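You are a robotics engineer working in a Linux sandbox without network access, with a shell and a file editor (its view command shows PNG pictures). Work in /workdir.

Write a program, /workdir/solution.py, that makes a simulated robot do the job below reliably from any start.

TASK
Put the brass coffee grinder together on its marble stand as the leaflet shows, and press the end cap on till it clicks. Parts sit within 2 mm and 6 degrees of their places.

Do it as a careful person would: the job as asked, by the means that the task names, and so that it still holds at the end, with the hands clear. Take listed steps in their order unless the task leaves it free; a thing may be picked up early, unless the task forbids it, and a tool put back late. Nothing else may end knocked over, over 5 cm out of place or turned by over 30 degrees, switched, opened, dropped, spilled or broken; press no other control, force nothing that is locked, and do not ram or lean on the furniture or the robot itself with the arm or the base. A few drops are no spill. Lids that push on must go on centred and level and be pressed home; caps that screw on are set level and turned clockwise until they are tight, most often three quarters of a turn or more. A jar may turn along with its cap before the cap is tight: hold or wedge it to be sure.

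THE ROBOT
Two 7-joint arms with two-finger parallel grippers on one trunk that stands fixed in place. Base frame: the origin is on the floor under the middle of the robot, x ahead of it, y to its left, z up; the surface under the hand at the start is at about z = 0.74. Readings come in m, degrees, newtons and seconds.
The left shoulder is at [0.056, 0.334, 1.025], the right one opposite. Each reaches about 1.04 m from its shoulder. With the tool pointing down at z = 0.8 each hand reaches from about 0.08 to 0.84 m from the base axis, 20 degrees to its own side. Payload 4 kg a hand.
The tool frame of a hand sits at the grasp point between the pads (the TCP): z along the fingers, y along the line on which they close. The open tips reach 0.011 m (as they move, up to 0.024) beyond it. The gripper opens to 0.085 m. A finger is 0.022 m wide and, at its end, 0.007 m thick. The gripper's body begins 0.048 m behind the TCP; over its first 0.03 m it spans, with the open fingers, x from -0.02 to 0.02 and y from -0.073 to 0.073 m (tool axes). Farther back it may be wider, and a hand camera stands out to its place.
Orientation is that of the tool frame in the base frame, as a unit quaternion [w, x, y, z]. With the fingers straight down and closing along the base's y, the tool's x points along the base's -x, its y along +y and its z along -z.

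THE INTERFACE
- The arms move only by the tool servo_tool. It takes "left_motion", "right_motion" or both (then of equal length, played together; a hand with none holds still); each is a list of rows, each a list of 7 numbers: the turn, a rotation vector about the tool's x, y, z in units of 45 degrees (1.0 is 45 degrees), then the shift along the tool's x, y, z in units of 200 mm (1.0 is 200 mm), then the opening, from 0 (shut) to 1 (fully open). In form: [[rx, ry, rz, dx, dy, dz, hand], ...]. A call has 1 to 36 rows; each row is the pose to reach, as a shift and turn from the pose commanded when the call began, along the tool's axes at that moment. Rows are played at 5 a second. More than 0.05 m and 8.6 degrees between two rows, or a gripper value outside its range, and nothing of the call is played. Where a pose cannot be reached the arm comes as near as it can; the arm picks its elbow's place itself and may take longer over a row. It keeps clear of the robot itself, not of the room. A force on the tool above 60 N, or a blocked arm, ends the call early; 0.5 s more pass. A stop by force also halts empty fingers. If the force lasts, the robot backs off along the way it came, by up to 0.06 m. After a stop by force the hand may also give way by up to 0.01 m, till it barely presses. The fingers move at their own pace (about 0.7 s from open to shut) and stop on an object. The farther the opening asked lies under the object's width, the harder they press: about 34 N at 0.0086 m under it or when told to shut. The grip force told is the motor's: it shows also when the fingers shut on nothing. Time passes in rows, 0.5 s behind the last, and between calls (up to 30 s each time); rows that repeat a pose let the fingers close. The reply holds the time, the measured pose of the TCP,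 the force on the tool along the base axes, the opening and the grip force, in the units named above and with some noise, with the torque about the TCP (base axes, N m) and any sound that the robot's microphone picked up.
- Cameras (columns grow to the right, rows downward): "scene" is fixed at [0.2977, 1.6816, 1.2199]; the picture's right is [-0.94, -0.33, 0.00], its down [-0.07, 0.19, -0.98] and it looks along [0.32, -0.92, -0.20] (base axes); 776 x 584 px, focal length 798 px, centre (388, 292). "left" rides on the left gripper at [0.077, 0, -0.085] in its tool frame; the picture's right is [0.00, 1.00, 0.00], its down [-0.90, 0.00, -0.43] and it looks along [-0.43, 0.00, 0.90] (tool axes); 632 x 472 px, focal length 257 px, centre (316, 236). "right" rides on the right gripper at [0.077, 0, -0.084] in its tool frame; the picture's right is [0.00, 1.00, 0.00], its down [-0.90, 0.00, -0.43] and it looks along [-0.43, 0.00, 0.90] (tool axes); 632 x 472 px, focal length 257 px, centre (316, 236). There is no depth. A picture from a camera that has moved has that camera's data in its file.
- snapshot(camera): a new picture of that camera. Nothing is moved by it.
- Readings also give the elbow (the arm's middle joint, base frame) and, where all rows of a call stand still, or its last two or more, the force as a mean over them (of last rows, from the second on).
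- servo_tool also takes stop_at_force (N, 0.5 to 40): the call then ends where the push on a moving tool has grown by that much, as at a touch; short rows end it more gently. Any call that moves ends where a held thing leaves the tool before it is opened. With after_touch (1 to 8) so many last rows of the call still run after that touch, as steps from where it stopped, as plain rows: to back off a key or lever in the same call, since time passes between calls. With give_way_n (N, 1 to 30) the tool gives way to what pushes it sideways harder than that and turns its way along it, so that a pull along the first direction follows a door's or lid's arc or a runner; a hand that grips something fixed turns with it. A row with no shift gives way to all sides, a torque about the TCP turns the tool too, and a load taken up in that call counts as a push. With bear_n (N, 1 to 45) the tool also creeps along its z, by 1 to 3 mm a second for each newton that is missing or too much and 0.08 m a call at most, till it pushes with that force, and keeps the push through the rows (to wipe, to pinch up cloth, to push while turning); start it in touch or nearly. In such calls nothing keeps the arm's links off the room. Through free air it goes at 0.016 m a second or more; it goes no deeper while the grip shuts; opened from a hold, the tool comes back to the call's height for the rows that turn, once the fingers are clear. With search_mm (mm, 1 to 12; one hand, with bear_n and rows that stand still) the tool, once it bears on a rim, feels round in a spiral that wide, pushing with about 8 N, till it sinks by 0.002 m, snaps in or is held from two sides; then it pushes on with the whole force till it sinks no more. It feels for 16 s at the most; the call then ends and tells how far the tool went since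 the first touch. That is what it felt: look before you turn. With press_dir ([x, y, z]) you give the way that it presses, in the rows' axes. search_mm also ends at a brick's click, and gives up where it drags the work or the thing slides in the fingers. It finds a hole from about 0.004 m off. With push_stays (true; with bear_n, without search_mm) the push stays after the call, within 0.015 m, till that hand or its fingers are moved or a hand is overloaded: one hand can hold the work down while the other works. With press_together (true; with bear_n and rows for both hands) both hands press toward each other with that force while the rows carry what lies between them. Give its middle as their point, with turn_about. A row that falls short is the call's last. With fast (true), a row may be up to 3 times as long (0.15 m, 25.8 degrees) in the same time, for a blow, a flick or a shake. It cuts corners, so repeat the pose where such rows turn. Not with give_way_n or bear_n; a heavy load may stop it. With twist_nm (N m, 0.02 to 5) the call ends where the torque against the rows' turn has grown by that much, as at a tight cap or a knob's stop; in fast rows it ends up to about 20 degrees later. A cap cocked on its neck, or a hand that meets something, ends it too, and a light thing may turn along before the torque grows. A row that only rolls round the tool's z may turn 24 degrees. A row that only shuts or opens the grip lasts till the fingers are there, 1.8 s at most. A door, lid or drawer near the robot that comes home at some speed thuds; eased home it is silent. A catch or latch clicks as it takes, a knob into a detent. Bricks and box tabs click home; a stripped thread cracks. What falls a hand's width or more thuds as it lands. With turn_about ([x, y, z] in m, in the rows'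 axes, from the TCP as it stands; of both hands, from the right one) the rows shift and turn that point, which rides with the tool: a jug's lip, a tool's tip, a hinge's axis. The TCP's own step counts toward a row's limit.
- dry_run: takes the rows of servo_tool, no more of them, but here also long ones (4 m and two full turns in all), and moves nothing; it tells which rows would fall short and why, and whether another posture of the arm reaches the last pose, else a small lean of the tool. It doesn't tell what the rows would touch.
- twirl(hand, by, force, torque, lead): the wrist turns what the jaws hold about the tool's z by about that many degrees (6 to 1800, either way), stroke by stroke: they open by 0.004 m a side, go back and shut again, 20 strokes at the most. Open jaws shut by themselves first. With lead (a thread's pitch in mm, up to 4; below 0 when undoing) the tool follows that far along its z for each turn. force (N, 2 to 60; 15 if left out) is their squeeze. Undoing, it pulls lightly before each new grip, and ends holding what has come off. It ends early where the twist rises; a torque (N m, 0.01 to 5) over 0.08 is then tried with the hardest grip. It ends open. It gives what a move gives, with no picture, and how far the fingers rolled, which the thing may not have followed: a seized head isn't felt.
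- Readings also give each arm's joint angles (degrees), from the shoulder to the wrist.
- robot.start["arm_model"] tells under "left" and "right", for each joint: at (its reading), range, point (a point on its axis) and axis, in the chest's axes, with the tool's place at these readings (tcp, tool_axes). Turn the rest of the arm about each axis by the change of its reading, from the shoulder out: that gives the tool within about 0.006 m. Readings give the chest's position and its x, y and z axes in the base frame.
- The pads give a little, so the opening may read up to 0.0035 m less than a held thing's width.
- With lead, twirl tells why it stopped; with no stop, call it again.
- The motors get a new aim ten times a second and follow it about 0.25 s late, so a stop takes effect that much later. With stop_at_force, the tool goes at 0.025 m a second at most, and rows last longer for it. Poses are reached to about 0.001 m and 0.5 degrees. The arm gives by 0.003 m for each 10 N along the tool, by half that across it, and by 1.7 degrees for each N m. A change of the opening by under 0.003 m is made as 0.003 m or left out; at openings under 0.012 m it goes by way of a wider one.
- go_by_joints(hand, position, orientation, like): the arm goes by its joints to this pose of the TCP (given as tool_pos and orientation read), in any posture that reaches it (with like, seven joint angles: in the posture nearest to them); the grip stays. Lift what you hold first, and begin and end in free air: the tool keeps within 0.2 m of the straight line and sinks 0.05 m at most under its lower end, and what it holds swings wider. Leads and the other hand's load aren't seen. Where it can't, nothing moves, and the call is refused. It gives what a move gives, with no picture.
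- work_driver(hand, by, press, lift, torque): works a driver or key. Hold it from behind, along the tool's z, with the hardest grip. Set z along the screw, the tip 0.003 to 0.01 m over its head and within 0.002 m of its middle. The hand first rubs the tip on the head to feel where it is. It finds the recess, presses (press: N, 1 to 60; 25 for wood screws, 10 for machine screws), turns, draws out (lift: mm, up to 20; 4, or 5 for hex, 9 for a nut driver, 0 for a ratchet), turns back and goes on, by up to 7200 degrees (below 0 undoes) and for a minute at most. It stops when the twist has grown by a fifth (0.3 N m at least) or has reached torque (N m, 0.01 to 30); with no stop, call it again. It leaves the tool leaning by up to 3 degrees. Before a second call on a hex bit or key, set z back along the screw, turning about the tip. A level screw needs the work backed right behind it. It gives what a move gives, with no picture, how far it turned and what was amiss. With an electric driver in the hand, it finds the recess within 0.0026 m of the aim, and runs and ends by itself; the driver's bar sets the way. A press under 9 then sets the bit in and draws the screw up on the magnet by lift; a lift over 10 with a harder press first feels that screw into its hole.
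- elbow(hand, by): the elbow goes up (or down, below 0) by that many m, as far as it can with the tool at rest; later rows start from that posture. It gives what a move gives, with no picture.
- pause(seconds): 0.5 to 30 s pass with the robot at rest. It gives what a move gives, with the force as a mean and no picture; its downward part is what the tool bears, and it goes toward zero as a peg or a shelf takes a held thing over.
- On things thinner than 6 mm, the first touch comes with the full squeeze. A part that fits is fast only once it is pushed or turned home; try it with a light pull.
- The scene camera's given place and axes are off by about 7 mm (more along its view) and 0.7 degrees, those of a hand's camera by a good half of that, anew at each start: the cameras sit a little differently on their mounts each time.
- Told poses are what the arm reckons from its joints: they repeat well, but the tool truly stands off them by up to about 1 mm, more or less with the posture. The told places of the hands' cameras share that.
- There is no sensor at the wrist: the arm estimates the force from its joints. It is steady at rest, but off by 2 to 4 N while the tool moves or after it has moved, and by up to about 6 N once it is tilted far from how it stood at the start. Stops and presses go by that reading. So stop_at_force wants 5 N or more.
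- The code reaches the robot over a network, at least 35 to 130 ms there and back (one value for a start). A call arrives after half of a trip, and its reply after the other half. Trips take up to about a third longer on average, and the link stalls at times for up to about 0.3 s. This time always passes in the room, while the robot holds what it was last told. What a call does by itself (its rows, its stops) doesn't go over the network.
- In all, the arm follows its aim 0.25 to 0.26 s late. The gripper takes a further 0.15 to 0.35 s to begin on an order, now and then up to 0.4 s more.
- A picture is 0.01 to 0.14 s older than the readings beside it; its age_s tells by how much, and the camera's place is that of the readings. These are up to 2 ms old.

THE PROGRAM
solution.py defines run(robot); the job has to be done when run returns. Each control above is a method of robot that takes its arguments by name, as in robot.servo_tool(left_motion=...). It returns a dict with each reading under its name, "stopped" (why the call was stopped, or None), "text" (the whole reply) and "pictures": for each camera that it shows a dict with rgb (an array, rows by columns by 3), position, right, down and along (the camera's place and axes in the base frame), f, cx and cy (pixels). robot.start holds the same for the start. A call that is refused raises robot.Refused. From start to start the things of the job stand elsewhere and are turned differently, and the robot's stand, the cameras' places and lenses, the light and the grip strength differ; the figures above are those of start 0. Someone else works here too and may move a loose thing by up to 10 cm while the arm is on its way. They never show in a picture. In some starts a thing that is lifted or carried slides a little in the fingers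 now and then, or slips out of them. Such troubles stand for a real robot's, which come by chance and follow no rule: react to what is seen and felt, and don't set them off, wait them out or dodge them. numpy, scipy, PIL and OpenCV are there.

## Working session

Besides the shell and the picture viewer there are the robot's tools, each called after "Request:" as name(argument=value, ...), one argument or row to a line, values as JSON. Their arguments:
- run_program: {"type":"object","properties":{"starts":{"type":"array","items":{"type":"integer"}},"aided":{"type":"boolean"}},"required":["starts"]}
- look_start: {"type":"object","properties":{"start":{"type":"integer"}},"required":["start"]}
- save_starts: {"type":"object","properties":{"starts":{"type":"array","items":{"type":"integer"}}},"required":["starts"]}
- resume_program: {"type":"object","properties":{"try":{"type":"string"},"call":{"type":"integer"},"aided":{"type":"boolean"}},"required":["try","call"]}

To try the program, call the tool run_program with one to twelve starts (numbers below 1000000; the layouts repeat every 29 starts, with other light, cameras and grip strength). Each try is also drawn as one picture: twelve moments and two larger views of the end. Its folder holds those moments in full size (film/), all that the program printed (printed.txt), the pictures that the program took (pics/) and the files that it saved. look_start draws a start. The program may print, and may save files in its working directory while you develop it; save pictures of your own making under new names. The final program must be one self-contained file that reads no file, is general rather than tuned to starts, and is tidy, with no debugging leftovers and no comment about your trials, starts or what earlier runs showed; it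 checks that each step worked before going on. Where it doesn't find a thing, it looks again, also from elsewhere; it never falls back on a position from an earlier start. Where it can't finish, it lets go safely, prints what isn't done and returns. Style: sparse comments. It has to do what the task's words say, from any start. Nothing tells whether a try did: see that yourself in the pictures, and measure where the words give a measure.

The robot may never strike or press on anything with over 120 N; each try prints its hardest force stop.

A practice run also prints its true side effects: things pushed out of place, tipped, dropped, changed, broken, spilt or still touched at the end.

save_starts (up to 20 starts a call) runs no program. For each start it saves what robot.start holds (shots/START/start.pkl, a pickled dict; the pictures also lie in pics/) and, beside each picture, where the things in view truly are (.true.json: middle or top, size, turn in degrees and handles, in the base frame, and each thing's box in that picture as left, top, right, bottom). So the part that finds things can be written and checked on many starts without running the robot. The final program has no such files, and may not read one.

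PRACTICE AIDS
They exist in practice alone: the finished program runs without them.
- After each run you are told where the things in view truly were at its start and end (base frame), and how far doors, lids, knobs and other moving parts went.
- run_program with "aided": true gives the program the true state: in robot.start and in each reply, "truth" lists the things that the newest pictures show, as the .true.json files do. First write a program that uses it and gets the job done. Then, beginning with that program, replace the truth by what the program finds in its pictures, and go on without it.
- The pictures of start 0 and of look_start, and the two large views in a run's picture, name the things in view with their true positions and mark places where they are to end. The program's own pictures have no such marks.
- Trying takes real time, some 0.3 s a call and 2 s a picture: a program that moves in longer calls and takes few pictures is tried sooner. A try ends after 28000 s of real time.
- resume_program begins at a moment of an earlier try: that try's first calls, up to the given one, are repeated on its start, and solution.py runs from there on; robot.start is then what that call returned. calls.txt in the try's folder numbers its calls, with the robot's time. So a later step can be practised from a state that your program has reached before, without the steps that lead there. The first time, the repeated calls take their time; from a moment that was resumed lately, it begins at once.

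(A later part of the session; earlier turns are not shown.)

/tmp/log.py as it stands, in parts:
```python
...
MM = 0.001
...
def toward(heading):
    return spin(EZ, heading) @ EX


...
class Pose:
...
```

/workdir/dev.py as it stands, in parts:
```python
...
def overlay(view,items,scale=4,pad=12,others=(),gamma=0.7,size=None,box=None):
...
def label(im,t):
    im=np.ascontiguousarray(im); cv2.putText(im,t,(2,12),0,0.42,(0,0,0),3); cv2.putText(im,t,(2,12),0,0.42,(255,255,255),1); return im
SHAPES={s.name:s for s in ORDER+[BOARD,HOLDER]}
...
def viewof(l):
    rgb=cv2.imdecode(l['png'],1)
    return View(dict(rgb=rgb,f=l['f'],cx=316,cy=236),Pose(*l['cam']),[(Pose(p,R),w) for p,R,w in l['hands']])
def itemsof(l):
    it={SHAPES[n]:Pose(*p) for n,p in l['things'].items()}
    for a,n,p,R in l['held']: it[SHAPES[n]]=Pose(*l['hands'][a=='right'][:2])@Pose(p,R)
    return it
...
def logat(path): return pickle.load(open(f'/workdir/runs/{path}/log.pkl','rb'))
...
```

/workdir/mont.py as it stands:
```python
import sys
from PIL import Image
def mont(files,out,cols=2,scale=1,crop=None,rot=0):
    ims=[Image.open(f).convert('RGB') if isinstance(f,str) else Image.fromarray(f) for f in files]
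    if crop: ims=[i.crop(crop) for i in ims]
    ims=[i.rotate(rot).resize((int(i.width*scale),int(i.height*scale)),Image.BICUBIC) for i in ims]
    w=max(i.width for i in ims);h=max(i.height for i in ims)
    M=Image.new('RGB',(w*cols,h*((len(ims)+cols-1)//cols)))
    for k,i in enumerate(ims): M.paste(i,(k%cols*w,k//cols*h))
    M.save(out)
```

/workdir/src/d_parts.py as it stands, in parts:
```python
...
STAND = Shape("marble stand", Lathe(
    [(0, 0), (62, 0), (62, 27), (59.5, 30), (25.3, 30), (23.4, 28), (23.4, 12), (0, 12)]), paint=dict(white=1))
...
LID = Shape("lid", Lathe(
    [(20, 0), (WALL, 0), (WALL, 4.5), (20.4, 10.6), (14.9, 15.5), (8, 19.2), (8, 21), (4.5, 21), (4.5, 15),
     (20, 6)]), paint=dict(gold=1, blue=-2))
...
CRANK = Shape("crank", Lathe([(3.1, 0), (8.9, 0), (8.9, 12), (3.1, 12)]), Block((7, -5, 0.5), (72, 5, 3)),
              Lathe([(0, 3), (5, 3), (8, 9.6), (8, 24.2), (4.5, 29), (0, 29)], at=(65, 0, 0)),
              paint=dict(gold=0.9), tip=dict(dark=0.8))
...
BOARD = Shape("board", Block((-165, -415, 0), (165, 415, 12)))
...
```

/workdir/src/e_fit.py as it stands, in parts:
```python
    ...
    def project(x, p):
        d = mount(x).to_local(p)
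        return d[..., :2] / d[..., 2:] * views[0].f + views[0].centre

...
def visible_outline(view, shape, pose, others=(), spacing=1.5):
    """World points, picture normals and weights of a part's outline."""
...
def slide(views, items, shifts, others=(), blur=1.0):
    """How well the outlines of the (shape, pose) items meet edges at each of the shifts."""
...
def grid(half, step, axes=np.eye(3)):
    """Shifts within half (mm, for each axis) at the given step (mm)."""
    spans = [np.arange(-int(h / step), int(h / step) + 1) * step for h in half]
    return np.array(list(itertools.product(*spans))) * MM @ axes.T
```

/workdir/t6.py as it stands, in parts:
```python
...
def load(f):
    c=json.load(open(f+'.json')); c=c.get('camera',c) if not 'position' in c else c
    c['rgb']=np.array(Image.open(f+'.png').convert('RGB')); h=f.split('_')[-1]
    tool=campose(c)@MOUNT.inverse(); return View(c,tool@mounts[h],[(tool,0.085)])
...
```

View /workdir/pics/a.png

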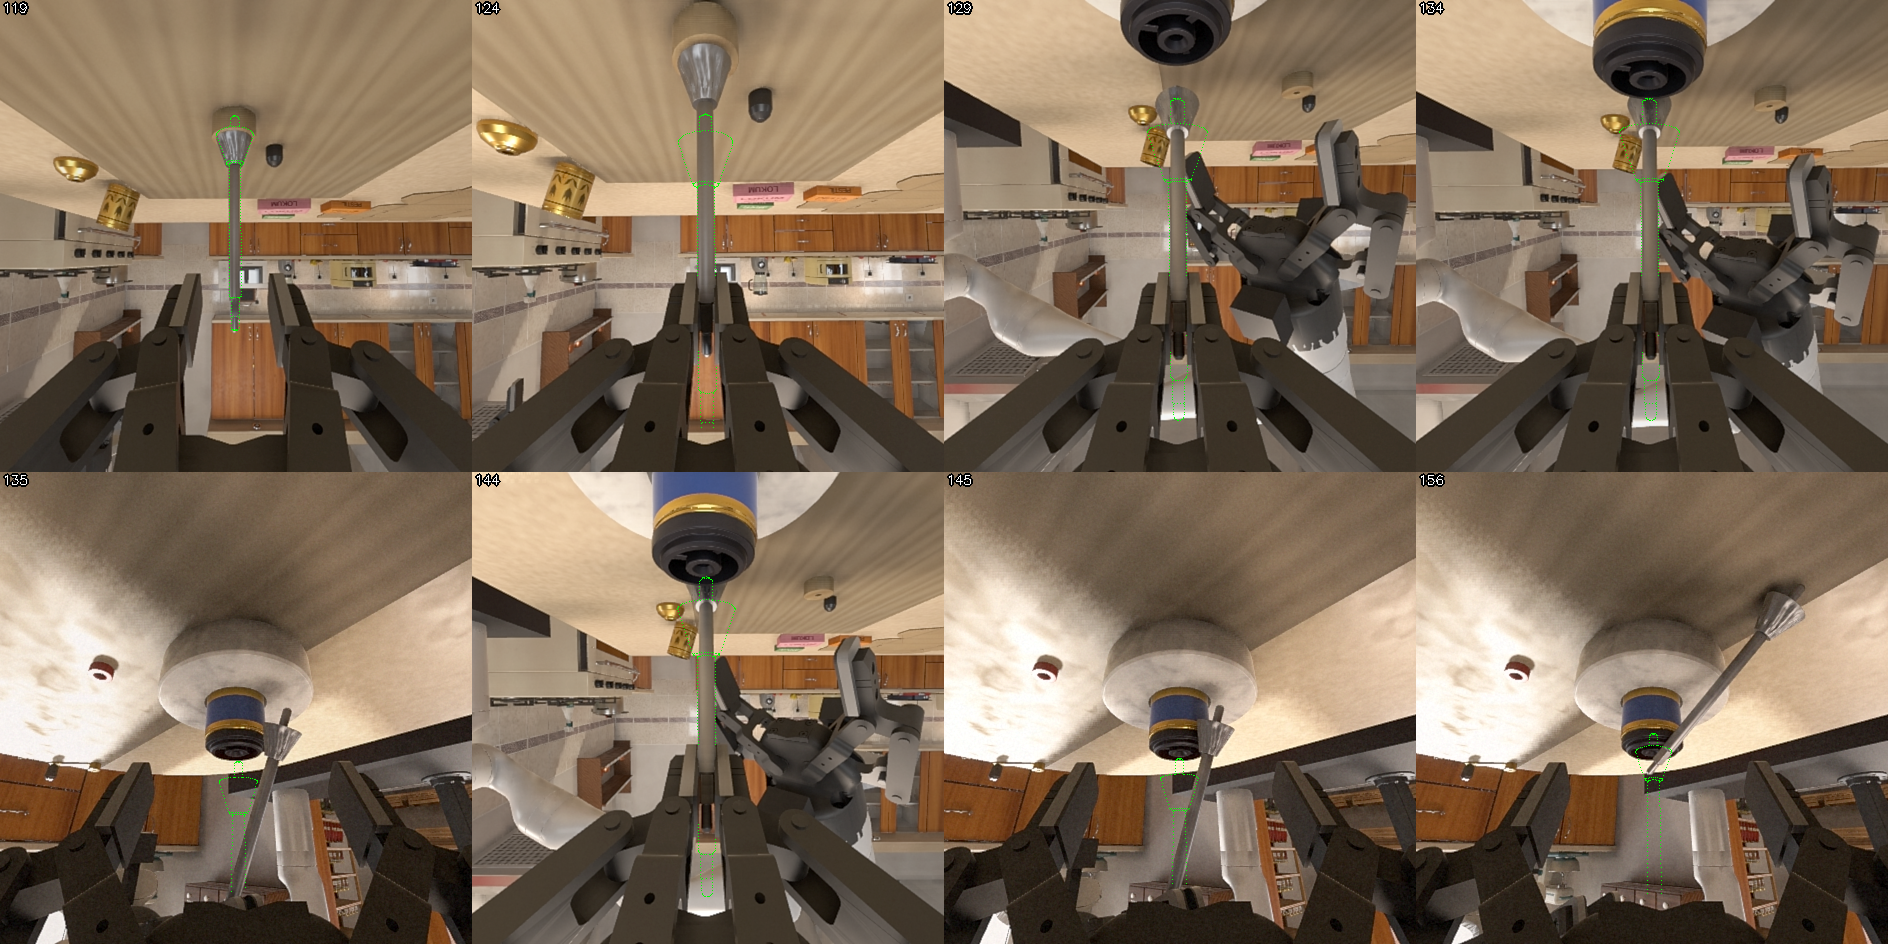

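```bash
cd /workdir && export OMP_NUM_THREADS=1 && sed -n 118,131p runs/036_start4008/calls.txt | cut -c1-250; sed -n 110,231p src/h_plan.py; cat > t53.py <<'E'
import re,glob,numpy as np,collections
S=collections.defaultdict(list)
for pat in ('020','021','028','034','035','036'):
  for p in sorted(glob.glob(f'runs/{pat}_*/notes.txt')):
    part=None
    for l in open(p):
        w=re.sub(r'^\[\d+ \d+s\] ','',l).split()
        if not w: continue
        if w[0]=='=====': part=' '.join(w[1:])
        if w[0] in ('hold','held'): S[part,w[0]].append((float(w[1]),p.split('/')[1]))
for k,v in S.items():
    v.sort(); a=np.array([x[0] for x in v]); print(k,len(a),np.percentile(a,[5,50]).round(2),[(s,n[1:3]+':'+n[9:]) for s,n in v[:7]])
E
python t53.py
```

```text
118 182.8 s go_by_joints
119 182.9 s snapshot
120 184.4 s servo_tool
121 186.2 s servo_tool
122 188.0 s servo_tool
123 189.6 s servo_tool
124 189.7 s snapshot
125 194.1 s go_by_joints
126 195.9 s servo_tool
127 199.3 s go_by_joints
128 203.8 s go_by_joints
129 203.9 s snapshot
130 204.3 s dry_run
131 205.2 s servo_tool

    def easiest(self, paths, width, points, extra=0.0, margin=0.005):
        """Of several paths of the tool, the one that is easiest to follow: the arm, the path and its first posture."""
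        options = []
        for arm in self.arms if paths else []:
            postures, costs = arm.solve([path[0] for path in paths])
            options += [option for option in zip(costs + extra, [arm] * len(paths), paths, postures)
                        if np.isfinite(option[0])]
        for _, arm, path, posture in sorted(options, key=lambda option: option[0]):
            sweep = [a.blend(b, t) for a, b in zip(path, path[1:]) for t in (0, 0.33, 0.67, 1)]
            if all(self.gap(tool, width, points) > margin for tool in sweep) and arm.chain.follow(posture, path):
                return arm, path, posture
        raise Trouble("neither hand can get there")

    def shoving(self, part, pose):
        """A way for shut fingers to push a part to where it has more room."""
        hull, middle = pose.to_world(part.hull), pose.to_world(part.middle)
        points, paths, costs = self.surroundings(part, pose), [], []
        tree, tip = cKDTree(points), np.r_[middle[:2], hull[:, 2].min() + 2 * MM]
        for heading in HEADINGS:
            way = toward(heading)
            end = middle + SHOVE * way
            room = [tree.query(hull[::3] + length * way)[0].min() for length in np.linspace(0, SHOVE, 6)]
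            if min(room) < min(room[0] - 1.5 * MM, 4 * MM) or self.table_room(end) < 0.06:
                continue
            for across, lean in itertools.product(range(0, 360, 45), (0, 25, 50)):
                R = leaning(heading + across, lean)
                tool = Pose(tip + 0.011 * abs(R[2, 0]) * EZ - fingertip(0) * R[:, 2], R)
                back = next((back for back in np.arange(0.012, 0.1, 0.003)
                             if box_gap((tool - back * way).to_local(hull[::3]), *hand_boxes(0)) > 4 * MM), 0.1)
                first, last = tool - back * way, tool + (SHOVE + 4 * MM - back) * way
                paths.append([first.back(BACK_OFF), first, last, last.back(BACK_OFF)])
                costs.append(2 * (across % 90 > 0) - 100 * min(room[-1], 0.04) + 10 * abs(end[0] - 0.58))
        return self.easiest(paths, 0, points, np.array(costs), 1.5 * MM)

    def seat(self, step):
        return self.things[STAND] + step.seat * EZ

    def clear_height(self, step):
        """How far over its seat a part's foot is clear of all that stands on the stand."""
        top = TIP[1] * MM if SPINDLE in self.placed else step.guides[0][1]
        return top + 0.012 - step.seat

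    def lowering(self, arm, grip, in_hand, parts, rise, points, extra=0.0):
        """Of the part's poses, the easiest that the hand can come down to and leave: cost, pose, postures."""
        tools = [part @ in_hand.inverse() for part in parts]
        postures, costs = arm.solve([tool + rise * EZ for tool in tools])
        costs = costs + extra + arm.solve(tools)[1] / 2
        for k in np.argsort(costs)[:np.isfinite(costs).sum()]:
            tool, loose = tools[k], grip.width + 0.014
            left = np.vstack([points, parts[k].to_world(grip.part.hull)])
            if (all(self.gap(tool + h * EZ, grip.width, points) > -0.4 * MM for h in np.linspace(0, rise, 7))
                    and self.gap(tool, loose, points) > 2 * MM
                    and all(self.gap(tool.back(b), loose, left) > 2 * MM for b in (0.02, 0.04, BACK_OFF))):
                path = arm.chain.follow(postures[k], [tool + rise / 2 * EZ, tool, tool.back(BACK_OFF)])
                if path:
                    return costs[k], parts[k], [postures[k]] + path
        return None

    def seating(self, arm, step, in_hand):
        """A way to bring the held part down on its seat. The crank is to point to the right."""
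        seat = self.seat(step) + step.drop * EZ
        if step.period:
            yaws = -90 + np.arange(0, 360, step.period)
        else:
            yaws = HEADINGS - bearing(np.cross(EZ, in_hand.R[1]))
        parts = [Pose(seat.p, spin(EZ, yaw)) for yaw in yaws]
        return self.lowering(arm, step, in_hand, parts, self.clear_height(step) + 0.012, self.obstacles(step.part))

    def takeovers(self, step):
        """The grasps of a part in the air that would do for its seat, with cost and hand, the best first."""
        ways, out = {}, []
        for (cost, grasp, key), arm in itertools.product(self.grasps(step, ALOFT, True), self.arms):
            if (arm, key) not in ways:
                ways[arm, key] = self.seating(arm, step, grasp.inverse())
            if ways[arm, key]:
                out.append((cost + ways[arm, key][0], arm, grasp))
        return sorted(out, key=lambda option: option[0])

    def passing(self, step, takeovers, giver, grip, in_hand):
        """A way to hand the part over: cost, the taker's grasp, the part's pose and both postures."""
        held, taker = in_hand.inverse(), self.other(giver)
        points = np.vstack([self.hand_points(ALOFT @ held, width) for width in (grip.width, grip.wide)])
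        options = ((cost, grasp) for cost, arm, grasp in takeovers if arm is taker
                   and angle(grasp.axis, held.axis) > 105 and self.can_take(step, ALOFT, grasp, points))
        for cost, grasp in itertools.islice(options, 6):
            level = swing(grasp.axis - held.axis, giver.side * EY)
            parts = [Pose(ALOFT.p - R @ step.part.middle, R) for R in spin(EY, HEADINGS) @ level]
            (giving, strain), (taking, more) = giver.solve([part @ held for part in parts]), taker.solve(
                [part @ grasp.back(2 * BACK_OFF) for part in parts])
            for k in np.argsort(strain + more)[:np.isfinite(strain + more).sum()]:
                if (taker.chain.follow(taking[k], [parts[k] @ grasp])
                        and giver.chain.follow(giving[k], [parts[k] @ held.back(2 * BACK_OFF)])):
                    return (cost + strain[k] + more[k]) / 4, grasp, parts[k], giving[k], taking[k]
        return None

    def free_spots(self, grip, near):
        """Level places with room for the hand, the nearest first."""
        spots = np.array([[x, y, 0] for x in np.arange(0.44, 0.76, 0.02) for y in np.arange(-0.44, 0.45, 0.02)])
        spots[:, 2] = self.ground(spots)
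        reach = grip.part.reach + 0.015
        level = np.all([self.floor(spots + reach * toward(h)) == spots[:, 2] for h in range(0, 360, 45)], 0)
        points = self.obstacles(grip.part, BOARD)[::5, :2]
        room = np.array([np.linalg.norm(points - spot[:2], axis=1).min() for spot in spots])
        cost = np.linalg.norm(flat(spots - near), axis=1) + 6 * np.maximum(0, 0.11 - room) + abs(spots[:, 0] - 0.58)
        usable = level & (room > reach + 0.01) & (self.table_room(spots) > reach + 0.04)
        return spots[usable][np.argsort(cost[usable])]

    def resting(self, spots, arm, grip, in_hand):
        """A way to put the held part down on a free spot, as nearly upright as the hand allows."""
        closing, points = unit(flat(in_hand.R[1])), self.obstacles(grip.part)
        for k, tilt in enumerate((94,) if grip.part is SPINDLE else RESTING_TILTS):
            for spot in spots:
                parts = []
                for R in spin(closing, [tilt, -tilt] if tilt % 180 else [tilt]):
                    rise = (0.5 * MM - (grip.part.hull @ R[2]).min()) * EZ
                    if (R @ in_hand.R.T)[2, 2] < -0.15:
                        parts += [Pose(spot + rise - flat(S @ grip.part.middle), S) for S in spin(EZ, HEADINGS) @ R]
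                way = parts and self.lowering(arm, grip, in_hand, parts, 0.04, points, 1.8 * k)
                if way:
                    return way
        return None
('cup', 'hold') 122 [0.52 0.57] [(0.41, '20:18'), (0.49, '35:3023'), (0.5, '20:18'), (0.51, '20:1'), (0.51, '28:80'), (0.52, '20:15'), (0.52, '21:128')]
('cup', 'held') 125 [0.53 0.6 ] [(0.51, '36:4020'), (0.53, '28:2009'), (0.53, '34:3034'), (0.53, '35:3045'), (0.53, '35:3045'), (0.53, '36:4017'), (0.53, '36:4020')]
('black bearing', 'hold') 115 [0.45 0.5 ] [(0.41, '21:125'), (0.42, '36:4029'), (0.43, '21:128'), (0.43, '35:3007'), (0.44, '20:0'), (0.44, '35:3007'), (0.45, '36:4011')]
('black bearing', 'held') 122 [0.43 0.5 ] [(0.39, '34:2024'), (0.39, '34:2024'), (0.39, '34:2024'), (0.42, '35:2058'), (0.42, '36:4029'), (0.43, '20:0'), (0.43, '20:20')]
('spindle', 'hold') 106 [0.5  0.59] [(0.19, '36:4008'), (0.29, '36:4008'), (0.39, '20:7'), (0.45, '35:2058'), (0.48, '36:4023'), (0.5, '20:15'), (0.5, '35:2058')]
('spindle', 'held') 137 [0.46 0.55] [(0.21, '36:4008'), (0.21, '36:4008'), (0.23, '36:4008'), (0.45, '35:2058'), (0.45, '36:4020'), (0.46, '28:17'), (0.46, '35:2058')]
('burr ring', 'hold') 105 [0.46 0.53] [(0.41, '35:3023'), (0.45, '20:15'), (0.45, '35:3023'), (0.46, '20:0'), (0.46, '34:2024'), (0.46, '34:2040'), (0.46, '36:4017')]
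('burr ring', 'held') 120 [0.44 0.5 ] [(0.41, '36:4002'), (0.42, '35:3045'), (0.43, '20:0'), (0.43, '35:3045'), (0.43, '36:4002'), (0.44, '21:140'), (0.44, '35:3045')]
('barrel', 'hold') 105 [0.49 0.57] [(0.45, '36:4005'), (0.46, '20:7'), (0.46, '21:129'), (0.46, '35:3023'), (0.49, '28:17'), (0.49, '35:3061'), (0.49, '35:3096')]
('barrel', 'held') 128 [0.45 0.54] [(0.4, '20:7'), (0.42, '20:7'), (0.42, '21:130'), (0.44, '34:2024'), (0.45, '21:126'), (0.45, '21:140'), (0.45, '21:140')]
('copper bearing', 'hold') 101 [0.44 0.48] [(0.43, '20:7'), (0.43, '21:135'), (0.43, '35:3023'), (0.43, '35:3045'), (0.44, '21:140'), (0.44, '36:4033'), (0.45, '20:15')]
('copper bearing', 'held') 227 [0.42 0.46] [(0.4, '20:20'), (0.4, '35:3045'), (0.41, '21:135'), (0.41, '28:17'), (0.41, '35:3045'), (0.41, '35:3045'), (0.41, '36:4002')]
('lid', 'hold') 100 [0.48 0.54] [(0.34, '21:129'), (0.34, '21:129'), (0.45, '35:3065'), (0.45, '35:3073'), (0.47, '36:4011'), (0.48, '20:15'), (0.48, '20:20')]
('lid', 'held') 241 [0.46 0.54] [(0.28, '21:129'), (0.37, '21:129'), (0.4, '21:129'), (0.43, '20:20'), (0.43, '21:129'), (0.45, '20:20'), (0.45, '20:20')]
('red collar', 'hold') 100 [0.58 0.65] [(0.46, '28:2009'), (0.52, '20:7'), (0.56, '21:135'), (0.56, '35:3023'), (0.57, '34:2024'), (0.58, '35:3052'), (0.59, '36:4005')]
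('red collar', 'held') 116 [0.55 0.64] [(0.5, '20:7'), (0.53, '20:7'), (0.53, '21:135'), (0.53, '35:3023'), (0.54, '21:135'), (0.54, '28:2009'), (0.55, '34:2024')]
('crank', 'hold') 107 [0.46 0.58] [(0.4, '28:10'), (0.42, '20:7'), (0.42, '34:3021'), (0.44, '36:4017'), (0.45, '34:3021'), (0.46, '21:126'), (0.47, '20:15')]
('crank', 'held') 121 [0.47 0.55] [(0.28, '20:5'), (0.43, '34:3034'), (0.45, '21:140'), (0.46, '20:7'), (0.46, '36:4017'), (0.46, '36:4033'), (0.47, '20:15')]
('end cap', 'hold') 100 [0.49 0.54] [(0.42, '28:27'), (0.45, '36:4002'), (0.46, '36:4002'), (0.48, '20:0'), (0.48, '36:4033'), (0.49, '20:0'), (0.49, '21:130')]
('end cap', 'held') 125 [0.39 0.52] [(0.37, '36:4011'), (0.38, '34:3097'), (0.39, '21:130'), (0.39, '34:3097'), (0.39, '36:4017'), (0.39, '36:4020'), (0.39, '36:4029')]
('topple black bearing', 'hold') 3 [0.51 0.53] [(0.51, '20:1'), (0.53, '20:1'), (0.56, '20:1')]
('topple burr ring', 'hold') 4 [0.5  0.54] [(0.49, '20:15'), (0.53, '20:15'), (0.54, '20:15'), (0.57, '20:15')]
('topple barrel', 'hold') 1 [0.53 0.53] [(0.53, '20:15')]
('topple crank', 'hold') 3 [0.53 0.54] [(0.53, '20:18'), (0.54, '20:18'), (0.55, '20:18')]
('topple end cap', 'hold') 2 [0.53 0.55] [(0.53, '20:18'), (0.57, '20:18')]
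('topple copper bearing', 'hold') 7 [0.47 0.53] [(0.46, '20:18'), (0.49, '20:20'), (0.5, '20:18'), (0.53, '20:18'), (0.53, '20:18'), (0.54, '20:20'), (0.56, '20:20')]
('topple spindle', 'hold') 2 [0.51 0.56] [(0.5, '20:20'), (0.63, '20:23')]
('topple cup', 'hold') 4 [0.48 0.56] [(0.47, '20:23'), (0.55, '20:23'), (0.57, '20:23'), (0.59, '20:23')]
```

```bash
cd /workdir && export OMP_NUM_THREADS=1 && cat > t54.py <<'E'
from dev import *
L=logat('036_start4002'); ims=[]
for l in L:
    if l['n'] in (18,37,38):
        v=viewof(l); t=l['truth'].get('marble stand'); print(l['n'],t and (t['centre'],t['tilt']))
        im=(255*(v.rgb/255)**1.3).astype(np.uint8)
        for c,x in (((0,255,0),0.429),((255,0,255),0.420)):
            for u in v.project(visible_outline(v,STAND,Pose([x,-0.06,0.74]),(),3)[0]): cv2.circle(im,tuple(np.round(u).astype(int)),0,c,-1)
        ims.append(label(im,str(l['n'])))
cv2.imwrite('pics/a.png',cv2.cvtColor(np.hstack(ims),cv2.COLOR_RGB2BGR))
E
python t54.py
```

```text
18 ([0.43, -0.06, 0.755], 0)
37 ([0.419, -0.06, 0.755], 0)
38 ([0.419, -0.06, 0.755], 0)
```

View /workdir/pics/a.png

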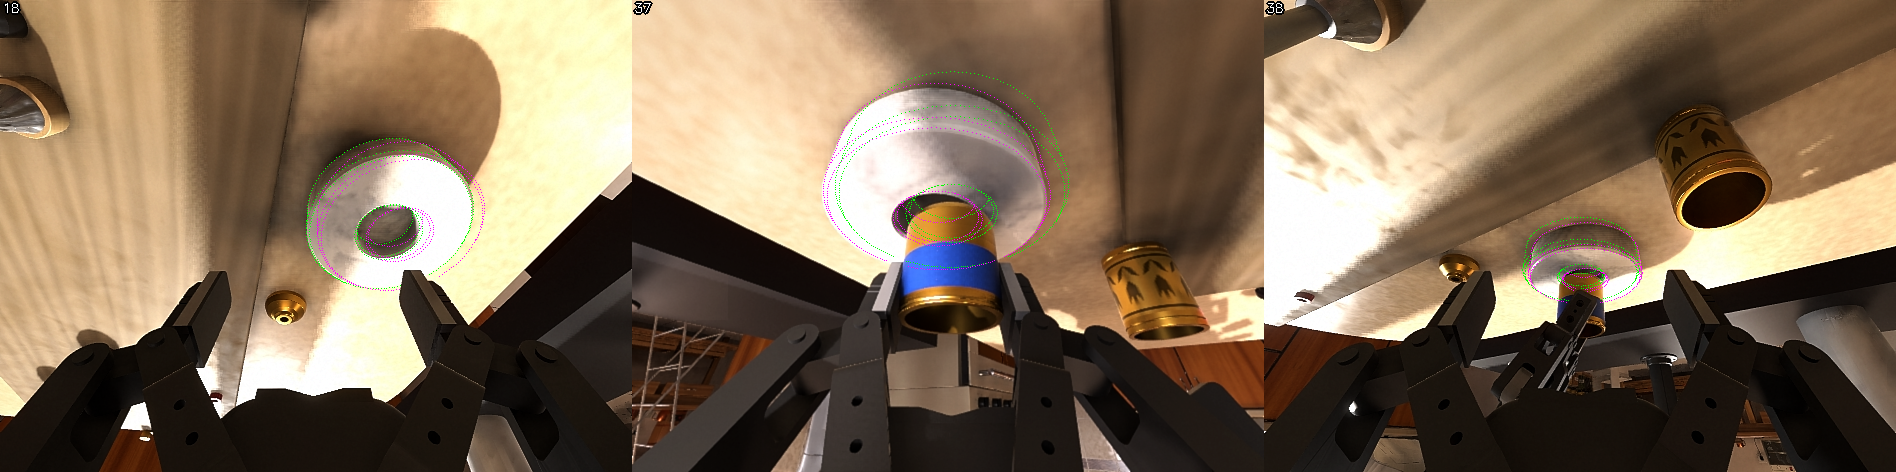

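View /workdir/runs/036_start4014/film.png

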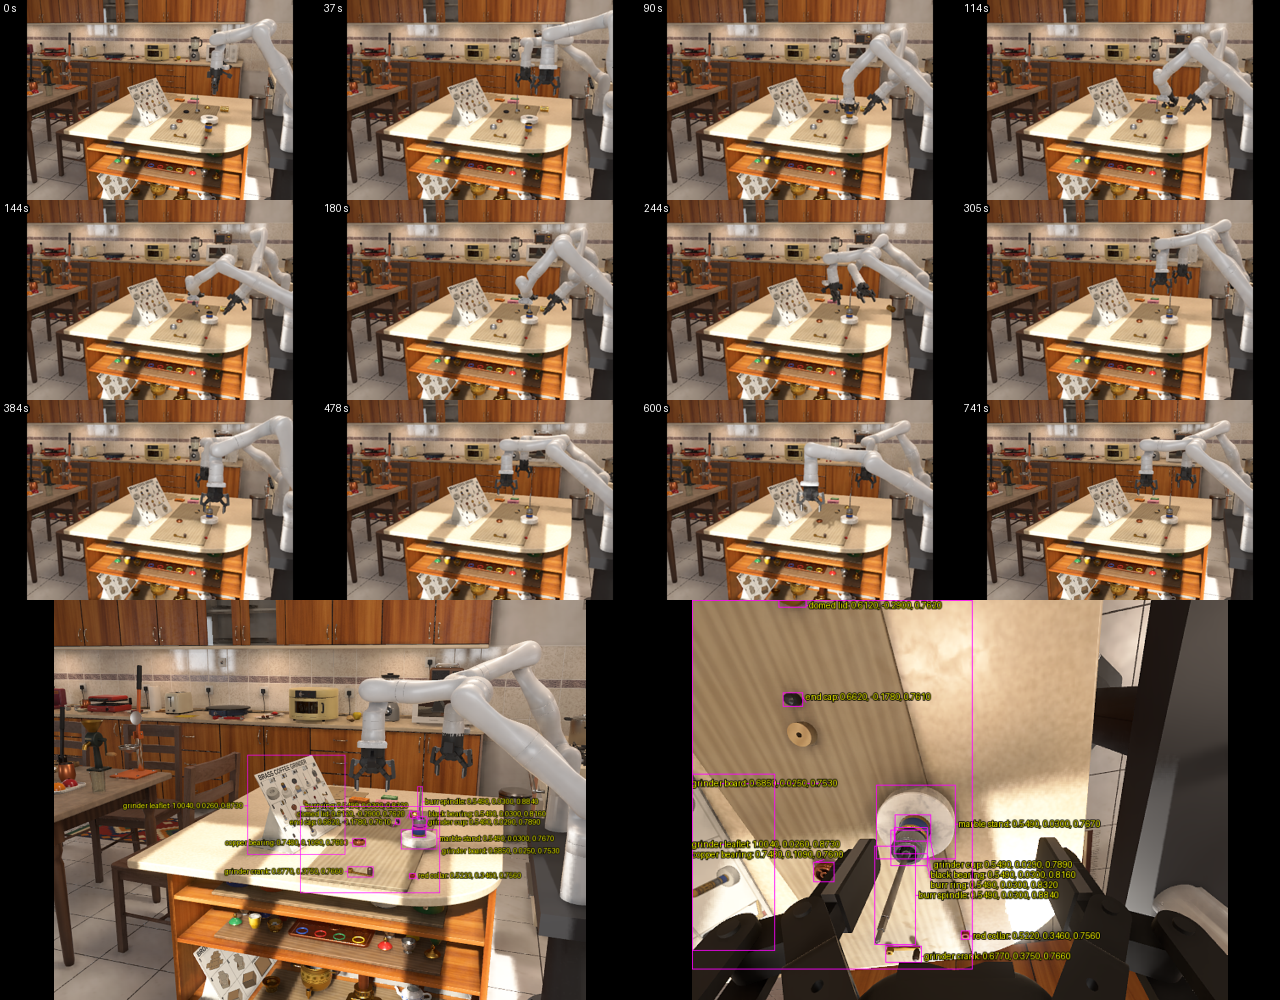

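```bash
cd /workdir && export OMP_NUM_THREADS=1 && cat > t55.py <<'E'
from dev import *
L=logat('036_start4014'); ims=[]
for l in L:
    if l['n'] in (234,239):
        v=viewof(l); print(l['n'],l['hands'][1][0],l['things']['board'][0]); ims.append(label(v.rgb.copy(),str(l['n'])))
L=logat('021_start129')
for l in L:
    if l['held'] and l['held'][0][1]=='lid' and len(ims)<6:
        v=viewof(l); it=itemsof(l); t=l['truth'].get('domed lid'); print(l['n'],l['tag'],t and t['tilt'],it[LID].tilt)
        ims.append(cv2.resize(overlay(v,[(LID,it[LID])],size=450,pad=25),(632,472)))
cv2.imwrite('pics/a.png',cv2.cvtColor(np.vstack([np.hstack(ims[:3]),np.hstack(ims[3:6])]),cv2.COLOR_RGB2BGR))
E
python t55.py; sed -n '/===== lid/,/===== red/p' runs/021_start129/notes.txt | grep -v mouth | cut -c1-120; cat runs/0{13,14,16,17,18,20,21,28,34,35,36}_*/notes.txt | grep -c slipped; ls -d runs/0{13,14,16,17,18,20,21,28,34,35,36}_* | wc -l
```

```text
234 [ 0.29 -0.41  0.81] [0.68 0.03 0.74]
239 [ 0.28 -0.37  0.81] [0.68 0.03 0.74]
335 ['fit_part', 'fetch', 'measure_hold'] 6 0.24797557577923973
341 ['insert', 'insert', 'measure_hold'] 7 0.2124496791637218
346 ['lower', 'align', 'compare'] 7 0.11130824173343994
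347 ['lower', 'align', 'compare'] 7 0.11130824173343994
[327 387s] ===== lid
[327 387s] POSE lid tilt 0 true 0 [-0.7  0.6  0.5]
[327 387s] plan lid right True 15 [ -37.   45.  -25.   86.    9.   42. -135.]
[330 392s] confirm lid 1.04 [ 0.9 -0.9 -0. ] 0
[335 398s] hold 0.34 [-1.   0.  -1.4] [ 0.2  3.5 -0. ]
[341 408s] hold 0.34 [ 0.4 -0.1 -0.6] [ 0.3  0.9 -0.1]
[347 411s]   held 0.28 [ 0.2  1.  -0.5]
[347 411s] align spindle [-0.7  1.9  6.5] 0.4
[349 413s]   moved [ 0.2 -0.   0.3]
[351 413s]   held 0.37 [ 0.2  1.8 -1.1]
[351 413s] align spindle [0.3 2.  2.9] 3.8
[355 416s]   moved [ 0.6 -0.3 -0.2]
[357 416s]   held 0.46 [ 0.   1.1 -0.5]
[357 416s] align spindle [0.4 0.3 3.7] 1.6
[361 420s]   moved [ 0.2 -0.2 -0.3]
[363 422s] entered 0 -4.8 [-0.5  0.   0.4]
[367 424s]   held 0.4 [ 0.1  0.1 -0.6]
[367 424s] align copper bearing [0.8 0.1 6.1] 1.1
[371 427s]   moved [-0.3  0.1  0.3]
[373 427s]   held 0.43 [-0.  -0.1 -0.1]
[373 427s] align copper bearing [0.2 0.1 4.2] 1.3
[375 430s] entered 0 -3.7 [0.4 0.1 0.4]
[377 431s] lowered 0.2 [ 2.2 -2.2  3.6]
[382 435s]   inspect 2 0.54 [-0.3 -0.7 -0.5] 0.6 45.3
[382 435s] TRUE domed lid [-1. -2.] z 0 tilt 0 yaw 151.0
[382 435s] ===== red collar
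50
108cat: 'runs/013_*/notes.txt': No such file or directory
cat: 'runs/014_*/notes.txt': No such file or directory
```

View /workdir/pics/a.png

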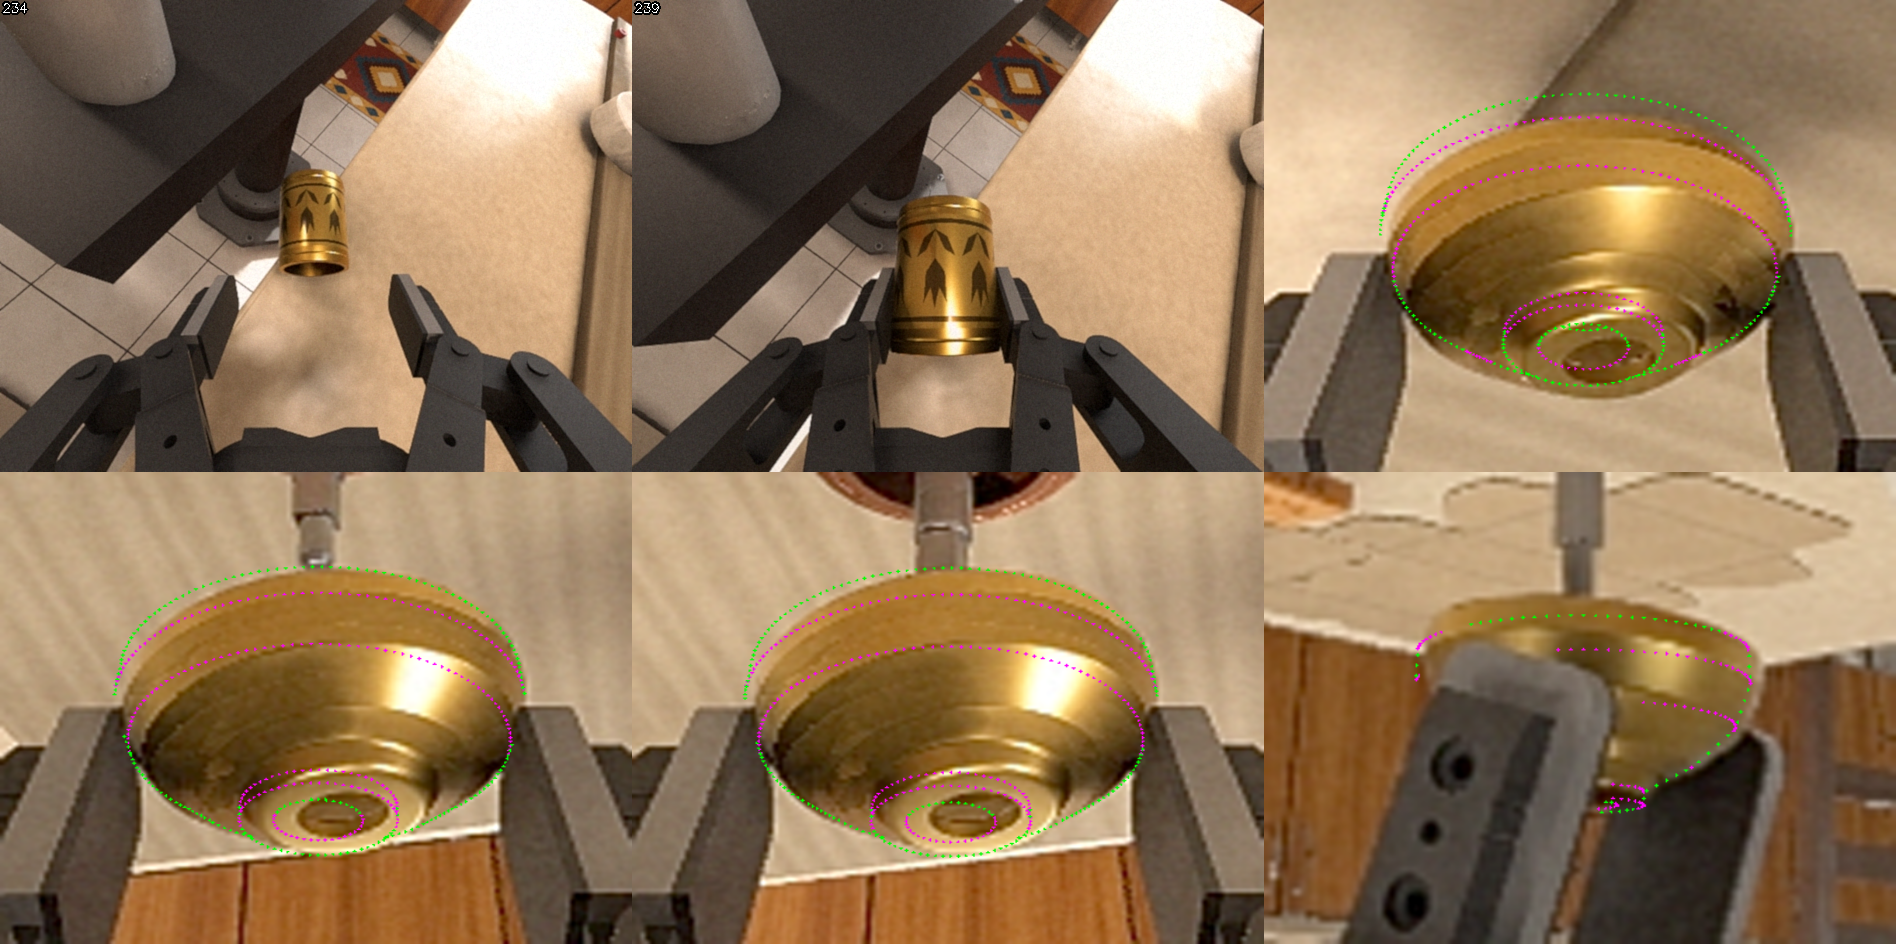

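```bash
cd /workdir && export OMP_NUM_THREADS=1 && grep -h centre runs/036_*/notes.txt | sed 's/.*centre//' | tr -d '[]' | python -c "
import sys,numpy as np
a=np.array([list(map(float,l.split())) for l in sys.stdin]); print(len(a),'zero',(abs(a[:,:2]).sum(1)==0).sum(),'off',np.percentile(np.hypot(a[:,0],a[:,1]),[10,50,90,98]),'res',np.percentile(np.hypot(a[:,3],a[:,4]),[10,50,90,100]))"
cat > t56.py <<'E'
from dev import *
rng=np.random.default_rng(0)
shifts=grid((24,24,0),1.5); near=np.linalg.norm(shifts,axis=1)<3.5*MM
out=[]
for pat in sys.argv[1:]:
  for p in sorted(glob.glob(f'runs/{pat}/log.pkl')):
    if '4002' in p: continue
    L=pickle.load(open(p,'rb')); done=set()
    for i,e in enumerate(L[:-2]):
        k=len(e['placed'])
        if e['tag'][-1]=='measure_hold' and 'insert' in e['tag'] and 'compare' in L[i+1]['tag'] and k not in done:
            done.add(k); it=itemsof(e); own=viewof(e)
            views=[own]+([viewof(L[i+2])] if L[i+2]['arm']!=e['arm'] else [])
            row=[]
            for d in (0,8,15,22,45,80):
                off=d*MM*toward(rng.uniform(0,360)); stack=[STAND]+[SHAPES[n] for n in e['placed']]
                items=[(s,it[s]+off) for s in stack if s is not CRANK]; others=items+[(s,q) for s,q in it.items() if s not in stack and s is not BOARD]
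                t=time.time(); sc=slide(views,items,shifts,others,1.5)
                row.append([sc[near].max(),sc.max(),np.linalg.norm(shifts[sc.argmax()]+off)*1000,time.time()-t])
            out.append((p,k,len(views),row))
pickle.dump(out,open('conc3.pkl','wb'))
A=np.array([o[3] for o in out]); print(len(A),'time',A[...,3].mean())
for j,d in enumerate((0,8,15,22,45,80)):
    print(d,'near',np.percentile(A[:,j,0],[0,2,50,98,100]),'best',np.percentile(A[:,j,1],[0,2,50,98,100]),'ratio',np.percentile(A[:,j,1]/A[:,j,0],[0,2,50,98,100]),'err',np.percentile(A[:,j,2],[50,98,100]))
print(sorted([(round(o[3][0][0],2),o[0].split('/')[1],o[1],o[2]) for o in out])[:8])
E
time python t56.py '035_*' '036_*'
```

```text
65 zero 3 off [0.2236068  0.63245553 1.33762442 2.24427309] res [0.16485281 0.31622777 0.77217957 1.14017543]
207 time 0.12914063869083178
0 near [0.22 0.25 0.31 0.36 0.37] best [0.22 0.25 0.31 0.36 0.37] ratio [1. 1. 1. 1. 1.] err [1.5  2.12 2.12]
8 near [0.09 0.11 0.17 0.23 0.26] best [0.22 0.25 0.3  0.36 0.37] ratio [1.24 1.36 1.85 2.75 3.02] err [0.93 2.13 2.78]
15 near [0.02 0.03 0.07 0.13 0.14] best [0.22 0.24 0.3  0.36 0.37] ratio [ 2.26  2.46  4.34 12.11 16.63] err [0.98 2.26 2.77]
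22 near [-0.04 -0.03  0.03  0.08  0.1 ] best [0.21 0.25 0.3  0.35 0.36] ratio [-4065.57  -279.46     6.95   119.78   393.53] err [0.91 2.16 2.66]
45 near [-0.03 -0.01  0.02  0.06  0.08] best [0.01 0.02 0.06 0.12 0.14] ratio [-123.4   -26.94    2.05   28.13  437.77] err [22.82 54.37 66.24]
80 near [-0.02 -0.02  0.01  0.05  0.07] best [0.01 0.01 0.03 0.09 0.1 ] ratio [-146.88  -29.78    1.86   16.12   55.9 ] err [ 80.48 108.67 113.23]
[(np.float64(0.22), '035_start3027', 9, 2), (np.float64(0.23), '036_start4029', 4, 2), (np.float64(0.25), '035_start3027', 4, 2), (np.float64(0.25), '036_start4008', 2, 2), (np.float64(0.25), '036_start4023', 4, 2), (np.float64(0.26), '035_start3027', 3, 2), (np.float64(0.26), '035_start3045', 4, 2), (np.float64(0.26), '035_start3052', 4, 2)]
real	2m54.550s
user	2m56.982s
sys	0m3.315s
```

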